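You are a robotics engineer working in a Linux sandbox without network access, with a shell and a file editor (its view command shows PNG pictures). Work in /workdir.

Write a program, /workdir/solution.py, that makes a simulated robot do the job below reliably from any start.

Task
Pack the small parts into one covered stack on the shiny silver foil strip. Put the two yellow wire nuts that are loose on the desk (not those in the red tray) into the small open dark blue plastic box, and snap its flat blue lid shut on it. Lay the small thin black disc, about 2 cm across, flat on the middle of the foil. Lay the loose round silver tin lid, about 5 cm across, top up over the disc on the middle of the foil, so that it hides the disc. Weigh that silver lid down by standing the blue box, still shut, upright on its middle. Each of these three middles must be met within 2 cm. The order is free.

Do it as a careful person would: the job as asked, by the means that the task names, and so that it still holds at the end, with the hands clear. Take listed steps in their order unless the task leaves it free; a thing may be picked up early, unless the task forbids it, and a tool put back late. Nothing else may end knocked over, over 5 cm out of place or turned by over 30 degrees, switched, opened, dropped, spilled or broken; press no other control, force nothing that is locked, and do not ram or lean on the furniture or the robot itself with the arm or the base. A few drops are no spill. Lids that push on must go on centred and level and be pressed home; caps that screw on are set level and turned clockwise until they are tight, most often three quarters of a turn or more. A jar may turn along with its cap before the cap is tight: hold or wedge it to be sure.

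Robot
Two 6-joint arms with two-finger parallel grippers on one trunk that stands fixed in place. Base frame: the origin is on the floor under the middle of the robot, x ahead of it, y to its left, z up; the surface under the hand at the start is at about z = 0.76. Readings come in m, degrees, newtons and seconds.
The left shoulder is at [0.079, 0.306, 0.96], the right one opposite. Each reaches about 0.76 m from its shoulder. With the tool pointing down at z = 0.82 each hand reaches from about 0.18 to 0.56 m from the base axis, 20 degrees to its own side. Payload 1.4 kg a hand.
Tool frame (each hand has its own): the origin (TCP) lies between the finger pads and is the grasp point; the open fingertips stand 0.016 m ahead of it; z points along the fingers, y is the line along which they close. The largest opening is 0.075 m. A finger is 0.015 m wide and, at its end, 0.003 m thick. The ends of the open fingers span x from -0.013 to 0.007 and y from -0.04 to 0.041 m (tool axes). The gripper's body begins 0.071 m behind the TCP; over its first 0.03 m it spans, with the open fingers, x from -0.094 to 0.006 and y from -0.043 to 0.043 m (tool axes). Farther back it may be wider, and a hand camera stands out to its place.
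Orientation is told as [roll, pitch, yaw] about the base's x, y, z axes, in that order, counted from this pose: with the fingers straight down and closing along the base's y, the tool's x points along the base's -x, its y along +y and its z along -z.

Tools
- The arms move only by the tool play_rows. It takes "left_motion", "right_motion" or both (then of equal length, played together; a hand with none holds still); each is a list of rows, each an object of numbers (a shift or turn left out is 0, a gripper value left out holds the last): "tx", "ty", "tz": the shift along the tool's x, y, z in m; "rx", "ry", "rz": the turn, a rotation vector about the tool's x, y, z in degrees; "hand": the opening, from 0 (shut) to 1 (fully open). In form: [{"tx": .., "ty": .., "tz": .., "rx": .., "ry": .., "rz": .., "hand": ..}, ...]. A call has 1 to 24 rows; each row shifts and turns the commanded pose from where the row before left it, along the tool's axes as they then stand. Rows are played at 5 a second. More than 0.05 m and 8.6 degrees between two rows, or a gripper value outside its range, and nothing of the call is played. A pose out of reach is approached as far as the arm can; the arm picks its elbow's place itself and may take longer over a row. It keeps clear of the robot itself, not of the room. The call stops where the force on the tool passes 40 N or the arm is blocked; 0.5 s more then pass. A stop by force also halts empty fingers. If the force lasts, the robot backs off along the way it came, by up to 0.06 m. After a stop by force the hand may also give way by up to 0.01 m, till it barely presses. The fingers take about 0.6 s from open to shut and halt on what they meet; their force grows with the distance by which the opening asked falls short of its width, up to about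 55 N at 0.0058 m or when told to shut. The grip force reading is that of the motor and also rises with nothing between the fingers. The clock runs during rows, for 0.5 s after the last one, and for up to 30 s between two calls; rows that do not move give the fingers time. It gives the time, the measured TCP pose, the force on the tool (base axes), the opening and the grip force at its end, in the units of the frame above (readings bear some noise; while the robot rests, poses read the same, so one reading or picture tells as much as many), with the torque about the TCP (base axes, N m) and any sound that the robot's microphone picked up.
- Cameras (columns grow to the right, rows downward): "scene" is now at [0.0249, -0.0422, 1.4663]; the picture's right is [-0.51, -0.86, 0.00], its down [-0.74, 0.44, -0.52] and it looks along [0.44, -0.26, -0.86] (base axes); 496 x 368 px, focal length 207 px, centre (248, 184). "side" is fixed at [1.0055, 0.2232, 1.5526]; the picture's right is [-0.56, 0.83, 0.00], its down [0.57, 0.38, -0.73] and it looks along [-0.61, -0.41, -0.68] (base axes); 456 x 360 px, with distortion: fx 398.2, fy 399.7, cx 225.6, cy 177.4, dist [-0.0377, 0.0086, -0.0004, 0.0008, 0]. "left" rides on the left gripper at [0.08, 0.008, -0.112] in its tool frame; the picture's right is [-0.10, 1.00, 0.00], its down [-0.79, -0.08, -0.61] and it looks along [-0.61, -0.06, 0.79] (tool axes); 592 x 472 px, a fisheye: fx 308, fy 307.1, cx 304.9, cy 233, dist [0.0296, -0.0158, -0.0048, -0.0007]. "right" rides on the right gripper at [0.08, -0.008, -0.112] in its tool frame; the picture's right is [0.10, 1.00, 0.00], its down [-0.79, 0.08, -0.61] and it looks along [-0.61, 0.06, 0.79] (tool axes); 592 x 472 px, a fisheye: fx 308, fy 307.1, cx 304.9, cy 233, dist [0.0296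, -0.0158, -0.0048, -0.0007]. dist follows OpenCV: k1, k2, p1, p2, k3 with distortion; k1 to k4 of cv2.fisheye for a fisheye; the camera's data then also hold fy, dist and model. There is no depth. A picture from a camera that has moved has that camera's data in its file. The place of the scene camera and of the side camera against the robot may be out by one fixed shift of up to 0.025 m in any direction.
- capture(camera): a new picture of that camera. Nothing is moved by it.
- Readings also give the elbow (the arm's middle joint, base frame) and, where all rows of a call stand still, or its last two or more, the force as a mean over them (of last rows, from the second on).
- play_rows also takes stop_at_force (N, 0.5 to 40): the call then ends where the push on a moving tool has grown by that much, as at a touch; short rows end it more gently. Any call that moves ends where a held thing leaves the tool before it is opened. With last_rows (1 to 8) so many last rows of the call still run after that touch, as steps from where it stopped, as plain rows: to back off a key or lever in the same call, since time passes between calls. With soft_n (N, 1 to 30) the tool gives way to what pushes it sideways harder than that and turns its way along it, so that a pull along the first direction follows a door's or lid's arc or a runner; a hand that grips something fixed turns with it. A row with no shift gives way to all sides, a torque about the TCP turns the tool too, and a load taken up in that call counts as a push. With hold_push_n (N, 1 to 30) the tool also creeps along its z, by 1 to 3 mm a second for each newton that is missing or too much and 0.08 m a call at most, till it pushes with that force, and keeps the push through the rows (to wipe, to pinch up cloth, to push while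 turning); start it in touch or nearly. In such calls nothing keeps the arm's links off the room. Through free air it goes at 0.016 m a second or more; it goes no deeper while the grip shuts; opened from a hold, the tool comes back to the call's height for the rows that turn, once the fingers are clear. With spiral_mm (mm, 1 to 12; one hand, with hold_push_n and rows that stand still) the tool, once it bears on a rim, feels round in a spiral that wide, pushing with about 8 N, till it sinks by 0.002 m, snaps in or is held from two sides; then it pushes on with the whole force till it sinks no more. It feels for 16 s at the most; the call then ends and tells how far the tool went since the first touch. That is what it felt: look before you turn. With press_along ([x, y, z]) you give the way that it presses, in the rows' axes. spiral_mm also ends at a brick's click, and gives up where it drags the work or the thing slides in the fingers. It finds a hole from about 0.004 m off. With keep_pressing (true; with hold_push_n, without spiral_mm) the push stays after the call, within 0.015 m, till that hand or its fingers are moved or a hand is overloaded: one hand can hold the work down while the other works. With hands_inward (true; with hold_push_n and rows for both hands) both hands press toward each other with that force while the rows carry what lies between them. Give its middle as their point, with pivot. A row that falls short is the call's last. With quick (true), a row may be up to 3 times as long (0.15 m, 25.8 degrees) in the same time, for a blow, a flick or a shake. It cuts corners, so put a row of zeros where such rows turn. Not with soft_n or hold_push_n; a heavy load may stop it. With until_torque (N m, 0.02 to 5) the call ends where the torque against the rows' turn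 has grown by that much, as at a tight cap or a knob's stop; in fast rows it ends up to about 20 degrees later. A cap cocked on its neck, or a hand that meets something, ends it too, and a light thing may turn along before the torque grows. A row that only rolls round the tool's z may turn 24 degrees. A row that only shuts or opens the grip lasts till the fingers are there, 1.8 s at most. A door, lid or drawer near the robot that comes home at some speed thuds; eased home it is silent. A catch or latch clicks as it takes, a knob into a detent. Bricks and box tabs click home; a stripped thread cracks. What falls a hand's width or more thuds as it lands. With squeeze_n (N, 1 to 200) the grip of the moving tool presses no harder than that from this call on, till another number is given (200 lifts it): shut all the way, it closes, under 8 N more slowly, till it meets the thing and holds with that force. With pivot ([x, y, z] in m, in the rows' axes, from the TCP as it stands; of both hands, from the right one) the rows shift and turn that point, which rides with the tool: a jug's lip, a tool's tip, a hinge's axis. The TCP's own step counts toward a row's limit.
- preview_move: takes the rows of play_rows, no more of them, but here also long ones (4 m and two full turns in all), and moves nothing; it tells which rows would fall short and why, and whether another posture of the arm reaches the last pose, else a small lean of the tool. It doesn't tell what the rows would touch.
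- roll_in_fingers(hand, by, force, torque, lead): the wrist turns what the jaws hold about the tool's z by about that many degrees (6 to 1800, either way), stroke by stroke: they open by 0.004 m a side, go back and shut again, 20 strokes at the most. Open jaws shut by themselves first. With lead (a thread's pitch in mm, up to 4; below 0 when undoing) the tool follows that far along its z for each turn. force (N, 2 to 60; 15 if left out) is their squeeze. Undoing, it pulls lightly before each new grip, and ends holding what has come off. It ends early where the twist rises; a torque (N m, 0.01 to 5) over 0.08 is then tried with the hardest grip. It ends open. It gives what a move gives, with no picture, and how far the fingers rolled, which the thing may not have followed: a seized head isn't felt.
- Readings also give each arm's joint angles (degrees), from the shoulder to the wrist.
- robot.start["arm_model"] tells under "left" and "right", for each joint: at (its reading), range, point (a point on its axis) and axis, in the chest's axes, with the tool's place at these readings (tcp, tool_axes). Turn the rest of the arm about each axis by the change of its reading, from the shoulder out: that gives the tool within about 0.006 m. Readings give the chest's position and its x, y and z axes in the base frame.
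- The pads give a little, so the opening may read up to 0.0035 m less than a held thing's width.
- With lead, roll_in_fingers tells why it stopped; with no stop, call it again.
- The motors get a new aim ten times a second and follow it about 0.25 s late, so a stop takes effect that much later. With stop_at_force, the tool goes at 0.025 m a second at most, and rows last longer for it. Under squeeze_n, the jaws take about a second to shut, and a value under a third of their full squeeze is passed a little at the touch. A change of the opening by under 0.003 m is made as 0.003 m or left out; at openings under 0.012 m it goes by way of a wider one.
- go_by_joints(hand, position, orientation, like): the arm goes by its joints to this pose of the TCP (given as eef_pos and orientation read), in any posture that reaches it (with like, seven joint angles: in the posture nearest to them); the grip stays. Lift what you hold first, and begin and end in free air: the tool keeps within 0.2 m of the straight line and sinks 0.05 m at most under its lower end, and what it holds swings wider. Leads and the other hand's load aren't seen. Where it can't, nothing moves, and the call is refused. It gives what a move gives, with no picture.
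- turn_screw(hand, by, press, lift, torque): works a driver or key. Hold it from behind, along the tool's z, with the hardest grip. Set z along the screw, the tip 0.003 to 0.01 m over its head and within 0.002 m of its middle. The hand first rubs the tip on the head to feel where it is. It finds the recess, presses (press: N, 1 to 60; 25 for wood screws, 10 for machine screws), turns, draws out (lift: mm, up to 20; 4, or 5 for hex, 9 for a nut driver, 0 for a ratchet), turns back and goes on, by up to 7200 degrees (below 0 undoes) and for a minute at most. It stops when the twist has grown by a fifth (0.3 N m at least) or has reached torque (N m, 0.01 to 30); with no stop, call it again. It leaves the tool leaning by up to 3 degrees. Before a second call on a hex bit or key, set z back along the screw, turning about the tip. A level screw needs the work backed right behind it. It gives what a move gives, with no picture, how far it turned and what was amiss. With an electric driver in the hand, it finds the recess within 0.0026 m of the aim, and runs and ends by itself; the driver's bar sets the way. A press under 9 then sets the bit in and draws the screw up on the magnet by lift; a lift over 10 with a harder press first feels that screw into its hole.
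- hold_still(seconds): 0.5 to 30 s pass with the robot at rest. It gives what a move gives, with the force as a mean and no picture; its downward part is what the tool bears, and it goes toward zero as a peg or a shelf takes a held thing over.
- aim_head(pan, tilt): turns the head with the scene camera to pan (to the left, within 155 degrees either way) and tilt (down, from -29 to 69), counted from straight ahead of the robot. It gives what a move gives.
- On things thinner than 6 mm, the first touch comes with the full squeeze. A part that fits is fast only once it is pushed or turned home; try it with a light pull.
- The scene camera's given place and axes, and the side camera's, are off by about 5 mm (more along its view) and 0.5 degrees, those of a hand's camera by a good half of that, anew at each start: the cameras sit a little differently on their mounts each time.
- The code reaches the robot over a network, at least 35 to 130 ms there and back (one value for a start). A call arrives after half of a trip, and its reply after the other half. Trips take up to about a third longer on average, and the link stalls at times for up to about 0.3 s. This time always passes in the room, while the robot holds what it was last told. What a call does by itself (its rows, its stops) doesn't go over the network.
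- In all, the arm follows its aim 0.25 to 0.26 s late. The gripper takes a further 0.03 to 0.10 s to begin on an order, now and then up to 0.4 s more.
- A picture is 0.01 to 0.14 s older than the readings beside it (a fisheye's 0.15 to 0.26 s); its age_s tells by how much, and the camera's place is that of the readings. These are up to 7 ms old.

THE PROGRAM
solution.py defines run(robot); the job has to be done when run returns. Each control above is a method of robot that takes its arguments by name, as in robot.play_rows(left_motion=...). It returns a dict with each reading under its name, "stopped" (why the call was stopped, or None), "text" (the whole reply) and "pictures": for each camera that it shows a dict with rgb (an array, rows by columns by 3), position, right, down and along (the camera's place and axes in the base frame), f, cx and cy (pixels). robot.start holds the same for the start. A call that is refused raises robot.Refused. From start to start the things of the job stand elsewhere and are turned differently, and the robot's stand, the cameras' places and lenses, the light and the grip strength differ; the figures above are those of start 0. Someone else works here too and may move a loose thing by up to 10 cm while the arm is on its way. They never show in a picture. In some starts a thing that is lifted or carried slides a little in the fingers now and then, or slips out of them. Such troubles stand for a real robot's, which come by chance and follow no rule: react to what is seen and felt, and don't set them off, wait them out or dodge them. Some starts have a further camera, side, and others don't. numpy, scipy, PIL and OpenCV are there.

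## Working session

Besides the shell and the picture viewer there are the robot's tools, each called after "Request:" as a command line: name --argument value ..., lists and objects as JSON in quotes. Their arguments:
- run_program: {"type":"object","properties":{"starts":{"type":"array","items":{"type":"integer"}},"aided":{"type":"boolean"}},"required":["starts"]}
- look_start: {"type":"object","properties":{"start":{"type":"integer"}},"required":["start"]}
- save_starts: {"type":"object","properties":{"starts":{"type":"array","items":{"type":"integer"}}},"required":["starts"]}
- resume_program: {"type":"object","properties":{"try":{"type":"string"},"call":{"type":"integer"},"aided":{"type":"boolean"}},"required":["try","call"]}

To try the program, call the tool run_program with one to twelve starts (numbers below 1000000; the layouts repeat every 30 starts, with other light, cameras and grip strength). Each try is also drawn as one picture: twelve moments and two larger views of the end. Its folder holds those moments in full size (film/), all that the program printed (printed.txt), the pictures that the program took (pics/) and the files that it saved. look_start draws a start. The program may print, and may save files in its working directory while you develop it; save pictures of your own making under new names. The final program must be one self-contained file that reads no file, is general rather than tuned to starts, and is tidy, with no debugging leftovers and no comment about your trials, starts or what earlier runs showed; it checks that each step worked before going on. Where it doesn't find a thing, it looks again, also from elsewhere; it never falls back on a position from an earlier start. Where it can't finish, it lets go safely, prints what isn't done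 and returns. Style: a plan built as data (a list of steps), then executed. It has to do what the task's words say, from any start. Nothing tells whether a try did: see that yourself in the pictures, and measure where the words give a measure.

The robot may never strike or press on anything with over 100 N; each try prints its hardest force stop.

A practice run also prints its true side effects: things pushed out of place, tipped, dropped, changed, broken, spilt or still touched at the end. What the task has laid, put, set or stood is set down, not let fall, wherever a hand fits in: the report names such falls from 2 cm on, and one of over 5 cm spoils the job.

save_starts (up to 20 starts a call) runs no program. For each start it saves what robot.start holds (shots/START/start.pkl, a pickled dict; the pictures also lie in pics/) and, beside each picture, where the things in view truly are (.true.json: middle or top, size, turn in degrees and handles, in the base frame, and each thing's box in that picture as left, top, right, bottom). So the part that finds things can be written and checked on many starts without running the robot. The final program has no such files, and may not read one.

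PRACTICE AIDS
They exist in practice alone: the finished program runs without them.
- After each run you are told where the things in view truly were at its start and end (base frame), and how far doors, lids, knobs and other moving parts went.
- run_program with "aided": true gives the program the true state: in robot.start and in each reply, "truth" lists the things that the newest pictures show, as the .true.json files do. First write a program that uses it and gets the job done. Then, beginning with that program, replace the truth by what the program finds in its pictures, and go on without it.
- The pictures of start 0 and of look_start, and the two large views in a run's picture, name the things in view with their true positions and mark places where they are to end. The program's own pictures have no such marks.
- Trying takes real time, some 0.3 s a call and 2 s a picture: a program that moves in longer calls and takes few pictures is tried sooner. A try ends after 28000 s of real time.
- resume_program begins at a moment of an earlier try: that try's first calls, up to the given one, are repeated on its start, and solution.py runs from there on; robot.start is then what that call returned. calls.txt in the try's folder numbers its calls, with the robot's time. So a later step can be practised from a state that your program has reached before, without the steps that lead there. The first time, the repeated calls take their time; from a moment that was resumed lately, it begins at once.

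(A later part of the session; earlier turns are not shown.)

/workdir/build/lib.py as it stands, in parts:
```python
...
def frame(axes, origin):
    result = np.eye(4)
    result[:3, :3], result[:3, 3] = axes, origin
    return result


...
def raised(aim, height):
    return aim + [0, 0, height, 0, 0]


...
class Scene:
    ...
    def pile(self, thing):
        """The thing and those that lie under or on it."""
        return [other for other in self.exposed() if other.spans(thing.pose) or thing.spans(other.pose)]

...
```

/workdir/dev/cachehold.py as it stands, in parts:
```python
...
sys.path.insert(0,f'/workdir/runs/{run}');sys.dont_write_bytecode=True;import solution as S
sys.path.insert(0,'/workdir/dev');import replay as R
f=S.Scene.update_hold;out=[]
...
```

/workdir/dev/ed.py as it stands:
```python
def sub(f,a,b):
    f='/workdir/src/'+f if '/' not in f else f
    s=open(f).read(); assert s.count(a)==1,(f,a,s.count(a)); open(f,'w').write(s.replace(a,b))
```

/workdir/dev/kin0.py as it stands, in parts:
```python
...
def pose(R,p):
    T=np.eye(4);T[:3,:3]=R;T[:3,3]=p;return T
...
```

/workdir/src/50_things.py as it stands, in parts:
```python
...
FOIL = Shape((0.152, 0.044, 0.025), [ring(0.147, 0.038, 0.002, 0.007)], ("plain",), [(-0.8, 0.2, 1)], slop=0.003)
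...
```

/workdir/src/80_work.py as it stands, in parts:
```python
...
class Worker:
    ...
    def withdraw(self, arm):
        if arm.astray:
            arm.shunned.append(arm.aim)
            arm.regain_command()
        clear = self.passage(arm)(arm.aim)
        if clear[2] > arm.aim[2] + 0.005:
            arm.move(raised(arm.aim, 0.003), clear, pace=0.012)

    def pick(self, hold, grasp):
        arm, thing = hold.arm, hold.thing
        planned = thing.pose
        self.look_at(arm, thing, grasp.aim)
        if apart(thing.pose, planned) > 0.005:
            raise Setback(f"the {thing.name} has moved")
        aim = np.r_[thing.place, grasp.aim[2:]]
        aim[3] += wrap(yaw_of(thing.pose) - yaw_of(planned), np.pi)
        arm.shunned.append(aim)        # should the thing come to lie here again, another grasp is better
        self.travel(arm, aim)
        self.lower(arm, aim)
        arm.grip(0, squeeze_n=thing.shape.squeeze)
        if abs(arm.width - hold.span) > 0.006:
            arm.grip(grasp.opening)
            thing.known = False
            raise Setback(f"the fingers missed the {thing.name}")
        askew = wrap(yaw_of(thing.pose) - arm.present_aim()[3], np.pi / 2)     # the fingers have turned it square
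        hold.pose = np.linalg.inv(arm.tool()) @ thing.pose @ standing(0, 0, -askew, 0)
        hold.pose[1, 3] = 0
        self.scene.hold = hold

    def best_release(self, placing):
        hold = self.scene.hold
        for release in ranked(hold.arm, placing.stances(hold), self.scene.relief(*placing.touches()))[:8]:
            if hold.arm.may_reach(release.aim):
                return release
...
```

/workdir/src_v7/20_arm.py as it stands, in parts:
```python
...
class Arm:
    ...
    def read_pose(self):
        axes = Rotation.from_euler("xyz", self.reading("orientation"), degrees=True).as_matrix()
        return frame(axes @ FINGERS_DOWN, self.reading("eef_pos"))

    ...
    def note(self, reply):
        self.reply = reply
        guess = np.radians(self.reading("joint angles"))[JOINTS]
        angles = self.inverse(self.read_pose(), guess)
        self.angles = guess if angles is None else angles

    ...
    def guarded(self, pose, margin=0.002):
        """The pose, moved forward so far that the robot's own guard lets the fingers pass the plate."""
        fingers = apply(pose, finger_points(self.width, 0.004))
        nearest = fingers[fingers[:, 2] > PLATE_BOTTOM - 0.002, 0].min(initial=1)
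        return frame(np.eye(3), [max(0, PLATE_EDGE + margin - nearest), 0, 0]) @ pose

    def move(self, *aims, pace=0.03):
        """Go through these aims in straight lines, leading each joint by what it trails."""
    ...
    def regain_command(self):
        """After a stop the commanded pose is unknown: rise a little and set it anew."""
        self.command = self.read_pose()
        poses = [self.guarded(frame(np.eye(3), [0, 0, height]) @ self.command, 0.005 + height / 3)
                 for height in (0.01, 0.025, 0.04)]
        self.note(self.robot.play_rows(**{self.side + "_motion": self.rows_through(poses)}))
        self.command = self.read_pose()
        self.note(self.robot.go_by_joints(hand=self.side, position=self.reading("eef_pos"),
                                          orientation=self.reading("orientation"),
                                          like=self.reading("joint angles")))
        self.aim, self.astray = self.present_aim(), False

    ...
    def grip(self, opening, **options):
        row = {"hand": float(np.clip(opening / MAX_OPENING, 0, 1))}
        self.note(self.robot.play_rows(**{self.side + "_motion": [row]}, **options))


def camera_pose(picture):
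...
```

```bash
cd /workdir; cat dev/ed.py; cat > /tmp/e.py <<'EOF'
import sys; sys.path.insert(0,'/workdir/dev')
from ed import sub
sub('20_arm.py','''        """After a stop the commanded pose is unknown: rise a little and set it anew."""
        self.command = self.read_pose()
        poses = [self.guarded(frame(np.eye(3), [0, 0, height]) @ self.command, 0.005 + height / 3)
                 for height in (0.01, 0.025, 0.04)]
''','''        """After a stop the commanded pose is unknown: rise a little, slowly at first, and set it anew."""
        self.command = self.read_pose()
        poses = [self.guarded(frame(np.eye(3), [0, 0, height]) @ self.command, 0.005 + height / 3)
                 for height in (*np.linspace(0.002, 0.022, 18), 0.026, 0.033, 0.04)]
''')
sub('20_arm.py','''        self.note(self.robot.play_rows(**{self.side + "_motion": [row]}, **options))
''','''        self.note(self.robot.play_rows(**{self.side + "_motion": [row]}, **options))
        self.astray |= bool(self.reply["stopped"])
''')
sub('80_work.py','''        hold.pose[1, 3] = 0
        self.scene.hold = hold
''','''        hold.pose[1, 3] = 0
        self.scene.hold = hold
        if arm.astray:
            self.withdraw(arm)
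        elif any(other.shape is FOIL for other in self.scene.pile(thing)):
            arm.move(raised(aim, 0.022), pace=0.0012)      # slowly, in case the foil clings
''')
EOF
python3 /tmp/e.py; ./mk.sh dev/tail.py; cat src/30_view.py src/40_calib.py src/50_things.py
```

```text
def sub(f,a,b):
    f='/workdir/src/'+f if '/' not in f else f
    s=open(f).read(); assert s.count(a)==1,(f,a,s.count(a)); open(f,'w').write(s.replace(a,b))
1894 solution.py

# ---------------------------------------------------------------- pictures

CELL = 0.001                                   # the desk is mapped in cells of this size
MAP_ORIGIN = np.array([0.12, -0.52])
MAP_SHAPE = (560, 1200)
COLOUR_STEPS = 64                              # kept of each level of a smoothed picture


def cell_places(step):
    """The middles of the map's blocks of step by step cells."""
    i, j = np.mgrid[:MAP_SHAPE[0] // step, :MAP_SHAPE[1] // step]
    return MAP_ORIGIN + CELL * (np.stack([i, j], -1) * step + (step - 1) / 2)


def at_height(places, z):
    places = np.asarray(places, float)
    return np.concatenate([places, np.full(places.shape[:-1] + (1,), z)], -1)


def blur(image, sigma):
    return cv2.GaussianBlur(image, (0, 0), sigma)


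def sample(image, pixels, interpolation=cv2.INTER_LINEAR):
    """The image's values at a two-dimensional array of pixels; zero outside it."""
    return cv2.remap(image, np.ascontiguousarray(pixels, np.float32), None, interpolation)


def marked(mask, pixels):
    """Which of these pixels the mask marks; none outside the picture."""
    return sample(mask, pixels[None], cv2.INTER_NEAREST)[0] > 0


def disk(radius):
    return cv2.getStructuringElement(cv2.MORPH_ELLIPSE, (2 * radius + 1, 2 * radius + 1))


class View:
    """A picture from a hand camera, with the pose that the calibration gives it."""

    def __init__(self, arm, picture):
        self.arm, self.rgb, self.opening = arm, picture["rgb"], arm.width
        self.focal = np.array([picture["f"], picture["fy"]])
        self.centre = np.array([picture["cx"], picture["cy"]])
        self.lens = np.r_[picture["dist"][::-1], 1]
        self.angles = arm.inverse(camera_pose(picture) @ np.linalg.inv(arm.mount), arm.angles)
        self.lag = arm.lag()
        self.slack = np.zeros(6)               # what the arm's calibration leaves unexplained
        self.update_pose()
        self.mask_robot()
        self.sort_colours()
        self.grain = self.bare = None

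    def update_pose(self):
        arm = self.arm
        pose = arm.true_tool(self.angles, self.lag) @ arm.true_mount()
        self.pose = frame(turn(self.slack[3:]) @ pose[:3, :3], pose[:3, 3] + self.slack[:3])

    def tool(self):
        return self.pose @ np.linalg.inv(self.arm.true_mount())

    def sensitivity(self):
        """How the camera's pose changes with each of the arm's errors."""
        tool, jacobian = self.arm.forward(self.angles + self.arm.errors[:6])
        jacobian[:3] += np.cross(jacobian[3:].T, tool[:3, :3] @ self.arm.mount[:3, 3]).T
        by_base = np.eye(6)
        by_base[:3, 3:] = np.cross(np.eye(3), self.pose[:3, 3] - self.arm.points[0]).T
        return np.c_[jacobian, by_base, np.kron(np.eye(2), self.pose[:3, :3])]

    def project(self, points):
        local = (points - self.pose[:3, 3]) @ self.pose[:3, :3]
        radius = np.hypot(local[..., 0], local[..., 1]) + 1e-12
        angle = np.minimum(np.arctan2(radius, local[..., 2]), 1.4)
        scale = angle * np.polyval(self.lens, angle ** 2) / radius
        return self.centre + self.focal * scale[..., None] * local[..., :2]

    def on_plane(self, pixels, z):
        """Where the rays through these pixels meet the level plane at height z."""
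        flat = (pixels - self.centre) / self.focal
        radius = np.linalg.norm(flat, axis=-1, keepdims=True) + 1e-12
        angle = radius
        for _ in range(6):
            angle = radius / np.polyval(self.lens, angle ** 2)
        rays = np.concatenate([flat * np.sin(angle) / radius, np.cos(angle)], -1) @ self.pose[:3, :3].T
        return self.pose[:3, 3] + rays * (z - self.pose[2, 3]) / np.minimum(rays[..., 2:], -1e-3)

    def slant(self, places):
        """The tangent of the angle from the vertical at which these places of the desk are seen."""
        return np.linalg.norm(places - self.pose[:2, 3], axis=-1) / (self.pose[2, 3] - DESK)

    def paint(self, mask, points):
        cv2.fillConvexPoly(mask, cv2.convexHull(self.project(points).round().astype(np.int32)), 1)

    def mask_hand(self):
        """The pixels that the hand covers or that lie outside the lens's circle."""
        pixels = np.mgrid[:self.rgb.shape[0], :self.rgb.shape[1]][::-1].transpose(1, 2, 0)
        mask = (np.linalg.norm((pixels - self.centre) / self.focal, axis=-1) > 0.98).astype(np.uint8)
        tool = self.tool()
        for side in (-1, 1):
            finger = finger_sections(side, self.opening)
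            for pair in zip(finger, finger[1:]):
                self.paint(mask, apply(tool, np.concatenate(pair)))
        mask[int(self.project(apply(tool, np.array([0.007, 0, -0.058])))[1]):] = 1
        return cv2.dilate(mask, disk(2))

    def mask_robot(self):
        """Mark as hidden what the hand and the plate cover."""
        height, width = self.rgb.shape[:2]
        pixels = np.mgrid[2:height:4, 2:width:4][::-1].transpose(1, 2, 0)
        plate = [self.on_plane(pixels, z)[..., 0] < PLATE_EDGE for z in (PLATE_TOP, PLATE_TOP - 0.04)]
        plate = (plate[0] & (self.pose[2, 3] > PLATE_TOP) | plate[1]).astype(np.uint8)
        self.hidden = self.mask_hand() | cv2.resize(plate, (width, height), interpolation=cv2.INTER_NEAREST)

    def foreseen(self, aim):
        """The view that this camera would have from another aim, without its picture."""
        view = copy.copy(self)
        view.pose, view.opening = tool_pose(aim) @ self.arm.true_mount(), self.arm.width
        view.mask_robot()
        return view

    def sort_colours(self):
        """Sort the pixels by colour, against the wood nearby. The hand serves as grey, taken from
        pictures in which little light off the desk tints it."""
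        smooth = blur(self.rgb.astype(np.float32), 1.0)
        self.arm.greys.append(np.median(smooth[-90:-30, 200:400], axis=(0, 1)) + 2)
        grey = sorted(self.arm.greys, key=lambda grey: grey[0] / grey[2])[min(len(self.arm.greys) // 4, 3)]
        self.colour = np.uint16(smooth * (COLOUR_STEPS * grey[1] / grey))
        red, green, blue = np.log((smooth + 2) * (grey[1] / grey)).transpose(2, 0, 1)
        warm, yellow = 1.5 * red - green - 0.5 * blue, green - blue
        brown = (self.hidden == 0) & (warm > 0.25) & (red - green > 0.12) & (red - green < 0.7)

        def nearby(values):
            small = [cv2.resize(np.float32(image), None, fx=0.125, fy=0.125, interpolation=cv2.INTER_AREA)
                     for image in (values * brown, brown)]
            total, share = (blur(image, 3) + 0.05 * blur(image, 12) + 1e-4 * image.mean() for image in small)
            return cv2.resize(total / (share + 1e-9), values.shape[::-1])

        lightness = green - nearby(green)
        plain = warm / np.maximum(nearby(warm), 0.3) < 0.55
        yellow = (yellow - nearby(yellow) > 0.4) & (lightness > -0.2) & (red - green > -0.1)
        masks = {
            "yellow": yellow,
            "blue": (warm < -0.15) & (red - green < -0.08) & (green < np.log(235)),
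            "dark": plain & ((lightness < 0.3) | (green < blur(green, 20) - 0.15)),
            "light": plain & (lightness > 0.55) & (red - green > -0.22),
            "plain": plain,
            "warm": (red - blue > 0.4) & (lightness > -1),
            "wood": ~plain & ~yellow & (red - green > 0.1) & (red - green < 0.9) & (lightness < 0.8),
            "ground": ~plain | (red - blue > 0.3),
        }
        self.masks = {name: mask.astype(np.uint8) for name, mask in masks.items()}

    def showing(self, colour):
        return self.masks[colour] & (1 - self.hidden)

    def plate_edge(self):
        """Where the ground begins to show past the plate, in a picture taken from over its edge."""
        places = np.mgrid[0.11:0.21:0.001, -0.08:0.08:0.004].transpose(1, 2, 0) + [0, self.pose[1, 3]]
        ground = sample(self.masks["ground"], self.project(at_height(places, PLATE_TOP)), cv2.INTER_NEAREST)
        return places[np.cumsum(ground.mean(1) - 0.35).argmin(), 0, 0]

    def lay_flat(self):
        """Spread the grain of the desk, as this picture shows it, over the map."""
        places = cell_places(4)
        pixels = cv2.resize(self.project(at_height(places, DESK)).astype(np.float32), MAP_SHAPE[::-1])
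        steep = self.slant(places) < 1.3
        bare = sample(cv2.erode(self.showing("wood"), disk(3), borderValue=0), pixels, cv2.INTER_NEAREST)
        bare = (bare * np.kron(steep, np.ones((4, 4), np.uint8))).astype(np.float32)
        shade = sample(np.log(self.rgb.sum(2, dtype=np.float32) + 20), pixels, cv2.INTER_CUBIC) * bare
        fine, coarse = (blur(shade, s) / (blur(bare, s) + 1e-4) for s in (1.0, 4.0))
        self.grain, self.bare = np.float16((fine - coarse) * bare), bare.astype(np.uint8)

    def forget_colours(self):
        """Save memory once the picture serves the calibration alone."""
        self.colour = self.masks = None


# ---------------------------------------------------------------- calibration

ERROR_SPREAD = np.r_[np.array([1, 0.7, 0.7, 3, 2.5, 3]) * DEG,
                     [0.005] * 3, np.array([0.3, 0.3, 0.1]) * DEG, [0.0025] * 3, [0.3 * DEG] * 3]
SLACK_SPREAD = np.r_[[0.0004] * 3, [0.08 * DEG] * 3]
PATCH = 18                                     # half the side of a patch of grain, in cells


@dataclass
class Link:
    """Patches of grain that two views share: their rays, and the weights of their misfit."""
    views: tuple
    rays: tuple
    weights: np.ndarray


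def correlation_peak(scores):
    """The place of the best score from the middle, to a fraction of a cell, and its weight."""
    i, j = np.unravel_index(scores.argmax(), scores.shape)
    if scores[i, j] < 0.6 or not (0 < i < len(scores) - 1 and 0 < j < len(scores) - 1):
        return None
    near = scores[i - 1:i + 2, j - 1:j + 2].astype(float)
    slope = np.array([near[2, 1] - near[0, 1], near[1, 2] - near[1, 0]]) / 2
    mixed = (near[2, 2] + near[0, 0] - near[2, 0] - near[0, 2]) / 4
    bend = -np.array([[near[2, 1] + near[0, 1] - 2 * near[1, 1], mixed],
                      [mixed, near[1, 2] + near[1, 0] - 2 * near[1, 1]]])
    if np.linalg.eigvalsh(bend)[0] < 5e-4:
        return None
    shift = np.array([i, j]) - len(scores) // 2 + np.linalg.solve(bend, slope)
    return shift, np.linalg.cholesky(bend / (1.03 - near[1, 1])).T


def link_views(first, second, reach):
    """Find the patches of one view in the other, up to `reach` cells from where expected."""
    outer = PATCH + reach
    shared = cv2.blur((first.bare * second.bare).astype(np.float32), (2 * PATCH, 2 * PATCH))
    places, shifts, weights = [], [], []
    for i, j in itertools.product(*(range(outer, size - outer, 26) for size in MAP_SHAPE)):
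        if shared[i, j] > 0.9:
            peak = correlation_peak(cv2.matchTemplate(
                np.float32(second.grain[i - outer:i + outer + 1, j - outer:j + outer + 1]),
                np.float32(first.grain[i - PATCH:i + PATCH + 1, j - PATCH:j + PATCH + 1]), cv2.TM_CCOEFF_NORMED))
            if peak:
                places.append(MAP_ORIGIN + CELL * np.array([i, j]))
                shifts.append(CELL * peak[0])
                weights.append(3 * peak[1] / CELL)
    if len(places) < 4:
        return None
    ends = np.array(places), np.array(places) + shifts
    rays = tuple(apply(np.linalg.inv(view.pose), at_height(end, DESK)) for view, end in zip((first, second), ends))
    return Link((first, second), rays, np.array(weights))


def ray_feet(view, rays):
    """Where these rays of a view meet the desk."""
    rays = rays @ view.pose[:3, :3].T
    return view.pose[:2, 3] + rays[:, :2] * (DESK - view.pose[2, 3]) / rays[:, 2:]


def foot_slopes(view, feet):
    """How the feet of a view's rays move with a shift and a turn of its camera."""
    rays = at_height(feet, DESK) - view.pose[:3, 3]
    by_shift = np.tile(np.eye(2, 3), (len(rays), 1, 1))
    by_shift[:, :, 2] = -rays[:, :2] / rays[:, 2:]
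    return np.concatenate([by_shift, np.cross(rays[:, None], by_shift)], 2)


class Calibration:
    """Finds the arms' errors by making the desk's grain agree in all their pictures."""

    def __init__(self, arms):
        self.arms, self.views, self.links, self.later = arms, [], [], []

    def partners(self, view, among, count):
        overlap = [int((view.bare[::8, ::8] & other.bare[::8, ::8]).sum()) for other in among]
        return [among[i] for i in np.argsort(overlap)[::-1][:count]]

    def connect(self, view, partners, reach):
        self.links = [link for link in self.links if link.views[0] is not view]
        self.links += filter(None, (link_views(view, other, reach) for other in partners))

    def solve(self, tolerances=(2, 1, 1)):
        """Robust least squares; each round forgives misfits up to its tolerance."""
        shared = 18 * len(self.arms)
        slots = {view: np.arange(6) + 6 * n for n, view in enumerate(self.views)}
        spread = np.r_[np.tile(ERROR_SPREAD, len(self.arms)), np.tile(SLACK_SPREAD, len(self.views))]
        for tolerance in tolerances:
            normal, slope = np.zeros((6 * len(slots),) * 2), np.zeros(6 * len(slots))
            for link in self.links:
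                one, two = map(ray_feet, link.views, link.rays)
                by_one, by_two = (foot_slopes(view, (one + two) / 2) for view in link.views)
                misfit = np.einsum("nij,nj->ni", link.weights, one - two)
                trust = 1 / np.sqrt(tolerance ** 2 + (misfit ** 2).sum(1, keepdims=True))
                rows = (link.weights @ np.concatenate([by_one, -by_two], 2) * trust[..., None]).reshape(-1, 12)
                where = np.concatenate([slots[view] for view in link.views])
                normal[np.ix_(where, where)] += rows.T @ rows
                slope[where] += rows.T @ (misfit * trust).ravel()
            chain = np.eye(len(slope), len(spread), shared)
            for view in self.views:
                first = 18 * self.arms.index(view.arm)
                chain[slots[view], first:first + 18] = view.sensitivity()
            values = np.concatenate([arm.errors - arm.expected_errors for arm in self.arms] + [v.slack for v in self.views])
            values -= np.linalg.solve(chain.T @ normal @ chain + np.diag(spread ** -2.0),
                                      chain.T @ slope + values / spread ** 2)
            for n, arm in enumerate(self.arms):
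                arm.errors = values[18 * n:18 * n + 18] + arm.expected_errors
            for view in self.views:
                view.slack = values[shared + slots[view]]
                view.update_pose()

    def add(self, view):
        """Take in a picture of an arm that is calibrated already; the last twelve are kept."""
        self.later.append(view)
        if len(self.later) > 12:
            oldest = self.later.pop(0)
            self.views.remove(oldest)
            self.links = [link for link in self.links if oldest not in link.views]
        view.lay_flat()
        self.connect(view, self.partners(view, self.views, 3), 5)
        self.views.append(view)
        self.solve()

    def begin_arm(self, views):
        """Calibrate one arm from its first pictures, taking them in one after the other."""
        self.views += views
        for count, view in enumerate(views[1:], 1):
            for stale in views[:count + 1] if count < 5 else [view]:
                stale.update_pose()
                stale.lay_flat()
            self.connect(view, self.partners(view, views[:count], 3), 14)
            self.solve((30, 15, 8, 4, 2, 1))
        self.relink(views, 6, (4, 2, 1))

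    def mosaic(self, arm):
        views = [view for view in self.views if view.arm is arm]
        for view in views:
            view.lay_flat()
        return sum(view.grain for view in views) / np.maximum(sum(view.bare for view in views), 1)

    def join_arms(self):
        """Bring the second arm's map of the grain into register with the first one's."""
        fixed, loose = (np.clip(self.mosaic(arm), -0.05, 0.05).astype(np.float32) for arm in self.arms)
        arm, margin, options = self.arms[1], 70, []
        pivot = (arm.points[0, :2] + arm.errors[6:8] - MAP_ORIGIN) / CELL
        padded = cv2.copyMakeBorder(fixed, *[margin] * 4, cv2.BORDER_CONSTANT)
        for angle in np.arange(-8, 8.1, 0.5):
            turned = cv2.warpAffine(loose, cv2.getRotationMatrix2D(pivot[::-1], angle, 1), MAP_SHAPE[::-1])
            scores = cv2.matchTemplate(padded, turned, cv2.TM_CCORR)
            options.append((scores.max(), angle, np.unravel_index(scores.argmax(), scores.shape)))
        _, angle, place = max(options)
        arm.errors[0] += angle * DEG * np.sign(arm.axes[0, 2])
        arm.errors[6:8] += (np.array(place) - margin) * CELL
        for view in self.views:
            view.update_pose()
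        self.relink(self.views, 8, (8, 4, 2, 1))

    def anchor_to_plate(self):
        """Shift the whole map so that the plate's edge lies where it is known to be."""
        shift = PLATE_EDGE - min(self.views, key=lambda view: view.pose[0, 3]).plate_edge()
        for arm in self.arms:
            arm.errors[6] += shift
            arm.expected_errors[6] += shift
        for view in self.views:
            view.update_pose()
            view.mask_robot()
        self.relink(self.views, 4, (2, 1, 1))

    def proven_desk(self):
        """The places whose grain several pairs of pictures have shown to lie on the desk."""
        cells = []
        for link in self.links:
            one, two = map(ray_feet, link.views, link.rays)
            cells.append(np.round(one[np.linalg.norm(one - two, axis=1) < 0.001] / 0.02))
        cells, counts = np.unique(np.concatenate(cells), axis=0, return_counts=True)
        return 0.02 * cells[counts >= 3]

    def relink(self, views, reach, tolerances):
        for view in views:
            view.lay_flat()
        for view in views:
            partners = []
            for arm in self.arms:
                partners += self.partners(view, [v for v in views if v.arm is arm and v is not view], 2)
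            self.connect(view, partners, reach)
        self.solve(tolerances)


# ---------------------------------------------------------------- finding things

def ring(length, width, corner, z):
    """A rectangle with round corners at height z; its long side lies along x."""
    angles = (np.arange(4)[:, None] + np.linspace(0, 1, 7)).ravel() * np.pi / 2
    signs = np.repeat([(1, 1), (-1, 1), (-1, -1), (1, -1)], 7, axis=0)
    return at_height(signs * [length / 2 - corner, width / 2 - corner] + corner * heading(angles).T, z)


def circle(diameter, z):
    return ring(diameter, diameter, diameter / 2, z)


@dataclass(eq=False)
class Shape:
    """What a thing looks like and how it is held. Its origin is the middle of its underside."""
    size: tuple            # length, width and height
    rings: list            # the outline of these is sought in pictures
    colours: tuple         # the pixel masks that it shows in
    contrasts: list        # sums of red, green and blue, one of which is greater on it than around it
    round: bool = False
    slop: float = 0.0      # how far its real outline may stray from the drawn one
    grip: float = 0.0      # how high above its underside the fingertips take it
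    squeeze: float = 15.0  # newtons

    def __post_init__(self):
        self.length, self.width, self.height = self.size
        self.points = np.concatenate(self.rings)
        corner = self.width / 2 if self.round else 0.003
        self.solid = np.concatenate([ring(self.length, self.width, corner, z) for z in (0, self.height)])


BLUISH, YELLOWISH, DARKER = [(-1, 0.3, 0.7)], [(0, 1, -1)], [(-0.2, -0.2, -0.2)]
NUT_RINGS = [circle(0.011, 0.001), circle(0.0075, 0.0165), circle(0.004, 0.0185)]
BOX_RINGS = [ring(0.0606, 0.0266, 0.004, 0), ring(0.0638, 0.0298, 0.0045, 0.03), ring(0.0638, 0.0298, 0.0045, 0.0423)]
LID_RINGS = [ring(0.065, 0.031, 0.006, 0.001), ring(0.0655, 0.0315, 0.006, 0.005)]
NUT = Shape((0.011, 0.011, 0.018), NUT_RINGS, ("yellow",), YELLOWISH, round=True, grip=0.010, squeeze=10)
FALLEN_NUT = Shape((0.018, 0.011, 0.011),
                   [(part[:, [2, 1, 0]] - [0.0095, 0, 0]) @ turn([0, -6 * DEG, 0]) + [0, 0, 0.0046] for part in NUT_RINGS],
                   ("yellow",), YELLOWISH, grip=0.0015, squeeze=10)
OPEN_BOX = Shape((0.064, 0.030, 0.042), BOX_RINGS, ("blue", "plain"), BLUISH, grip=0.022)
SHUT_BOX = Shape((0.066, 0.032, 0.048), BOX_RINGS + [part + [0, 0, 0.042] for part in LID_RINGS], ("blue", "plain"),
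                 BLUISH + DARKER, grip=0.024, squeeze=20)
BOX_LID = Shape((0.066, 0.032, 0.006), LID_RINGS, ("blue", "plain"), BLUISH, squeeze=20)
DISC = Shape((0.022, 0.022, 0.006), [circle(0.022, z) for z in (0, 0.006)], ("dark",),
             [(-1.1, 0, 0.8)] + DARKER, round=True, grip=0.001)
TIN_LID = Shape((0.051, 0.051, 0.010), [circle(0.0482, 0.010)], ("light",), [(0, 0, 1)] + DARKER,
                round=True, grip=0.001, squeeze=20)
FOIL = Shape((0.152, 0.044, 0.025), [ring(0.147, 0.038, 0.002, 0.007)], ("plain",), [(-0.8, 0.2, 1)], slop=0.003)
FOIL_EDGE = 0.0195                             # from its middle line
OVER_FOIL = DESK + 0.004                       # fingertips any lower would pinch it against the desk


def standing(x, y, yaw=0.0, z=DESK):
    return frame(turn([0, 0, yaw]), [x, y, z])


def yaw_of(pose):
    return np.arctan2(pose[1, 0], pose[0, 0])


def outline(shape, pose, eye, count=72):
    """Points of the shape, in its own frame, spread evenly along its outline as seen from eye."""
    rays = apply(pose, shape.points) - eye
    flat = rays[:, :2] / np.maximum(-rays[:, 2:], 1e-3)
    hull = cv2.convexHull(flat.astype(np.float32), returnPoints=False)[:, 0]
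    hull = np.r_[hull, hull[0]]
    run = np.r_[0, np.cumsum(np.linalg.norm(np.diff(flat[hull], axis=0), axis=1))]
    steps = np.linspace(0, run[-1], count, endpoint=False)
    return np.stack([np.interp(steps, run, column) for column in shape.points[hull].T], 1)


@dataclass(eq=False)
class Sighting:
    shape: Shape
    pose: np.ndarray
    score: float           # from 0 to 1: how well the picture bears it out


def find_edges(view, shape, pose, reach):
    """The outline's points, their outward directions in the picture, the pixels of the edges
    found within `reach` pixels of them, and how clear these edges are."""
    points = outline(shape, pose, view.pose[:3, 3])
    pixels = view.project(apply(pose, points))
    along = np.roll(pixels, -1, 0) - np.roll(pixels, 1, 0)
    outward = along[:, ::-1] * [1, -1] / np.linalg.norm(along, axis=1, keepdims=True)
    outward *= np.sign((outward * (pixels - pixels.mean(0))).sum())
    offsets = np.arange(-reach - 1, reach + 1.1, 0.5)
    lines = sample(view.colour, pixels[:, None] + offsets[:, None] * outward[:, None]) / COLOUR_STEPS
    fall = ((lines[:, :-4] - lines[:, 4:]) @ np.transpose(shape.contrasts)).max(2)
    best = (fall * np.exp(-0.5 * (offsets[2:-2] / reach) ** 2))[:, 1:-1].argmax(1) + 1
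    before, peak, after = (fall[np.arange(len(fall)), best + i] for i in (-1, 0, 1))
    offset = offsets[best + 2] + np.clip(0.25 * (after - before) / np.maximum(2 * peak - before - after, 1e-6), -0.5, 0.5)
    clear = np.clip(peak / (0.15 * lines.mean((1, 2)) + 1), 0, 1)
    return points, outward, pixels + offset[:, None] * outward, clear


def fit(view, free, shape, start, spread=None, axes=np.eye(3)):
    """Move the shape from `start` until its outline lies on the picture's edges, where the mask
    `free` lets them show. `spread` says how far it may shift along and turn about `axes`; by
    default it slides on its support."""
    if spread is None:
        spread = [0.02, 0.02, 0, 0, 0, 0 if shape.round else 0.5]
    spread = np.asarray(spread)
    scale = view.focal[0] / np.linalg.norm(start[:3, 3] - view.pose[:3, 3])
    tolerance = 0.6 + scale * shape.slop

    def posed(change):
        change = change * spread
        return frame(turn(axes @ change[3:]) @ start[:3, :3], start[:3, 3] + axes @ change[:3])

    change = np.zeros(6)
    for reach in (max(4, round(0.005 * scale)), 4, 3, 2.5, 2.5):
        points, outward, edges, clear = find_edges(view, shape, posed(change), reach + round(tolerance))
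        shown = marked(free, view.project(apply(posed(change), points)))
        misses = [((view.project(apply(posed(change + step), points)) - edges) * outward).sum(1)
                  for step in np.r_[np.zeros((1, 6)), 1e-4 * np.eye(6)]]
        miss, slopes = misses[0], (np.array(misses[1:]) - misses[0]).T / 1e-4
        weights = shown * clear ** 2 / (max(tolerance, reach - 2.5) ** 2 + miss ** 2)
        change -= np.linalg.solve(slopes.T * weights @ slopes + np.eye(6), slopes.T @ (weights * miss) + change)
    pose = posed(change)
    pixels = view.project(apply(pose, points))
    inside = np.concatenate([pixels.mean(0) + part * (pixels - pixels.mean(0)) for part in (0.25, 0.5, 0.75)])
    inside = inside[marked(free, inside)]
    if shown.mean() < 0.5 or not len(inside):
        return Sighting(shape, pose, 0.0)
    edged = (clear * np.exp(-0.5 * (miss / (tolerance + 0.6)) ** 2))[shown].mean()
    filled = np.mean([marked(view.masks[name], inside).mean() for name in shape.colours])
    return Sighting(shape, pose, edged * filled)


def patch_moments(polygon):
    """The middle and the covariance of a polygon's area."""
    m = cv2.moments((polygon[:, :2] * 1000).astype(np.float32))
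    area = max(m["m00"], 1e-9)
    return (np.array([m["m10"], m["m01"]]) / area / 1000,
            np.array([[m["mu20"], m["mu11"]], [m["mu11"], m["mu02"]]]) / area / 1e6)


def candidates(view, shape, z):
    """Poses at which the shape would cover a patch of its colour."""
    eye, level = view.pose[:3, 3], z + shape.height / 2

    def drawn(pose):
        points = apply(pose, outline(shape, pose, eye, 32))
        return patch_moments(eye + (points - eye) * (level - eye[2]) / (points[:, 2:] - eye[2]))

    for name in shape.colours:
        mask = cv2.morphologyEx(view.showing(name), cv2.MORPH_OPEN, disk(1))
        mask = cv2.morphologyEx(cv2.morphologyEx(mask, cv2.MORPH_CLOSE, disk(2)), cv2.MORPH_OPEN, disk(2))
        for contour in cv2.findContours(mask, cv2.RETR_LIST, cv2.CHAIN_APPROX_NONE)[0]:
            middle, cover = patch_moments(view.on_plane(contour[:, 0], level))
            if len(contour) < 12 or view.slant(middle) > 1.6:
                continue
            if not 0.2 < np.trace(cover) / np.trace(drawn(standing(*middle, 0, z))[1]) < 3:
                continue
            options = []
            for yaw in [0] if shape.round else np.arange(0, 180, 10) * DEG:
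                centre, spread = drawn(standing(*middle, yaw, z))
                options.append((np.linalg.norm(spread - cover) / np.linalg.norm(spread), yaw, 2 * middle - centre))
            mismatch, yaw, place = min(options, key=lambda option: option[0])
            if mismatch < 0.65:
                yield standing(*place, yaw, z)
                if shape is FALLEN_NUT:
                    yield standing(*place, yaw + np.pi, z)


def apart(pose, other):
    return np.linalg.norm(pose[:2, 3] - other[:2, 3])
```

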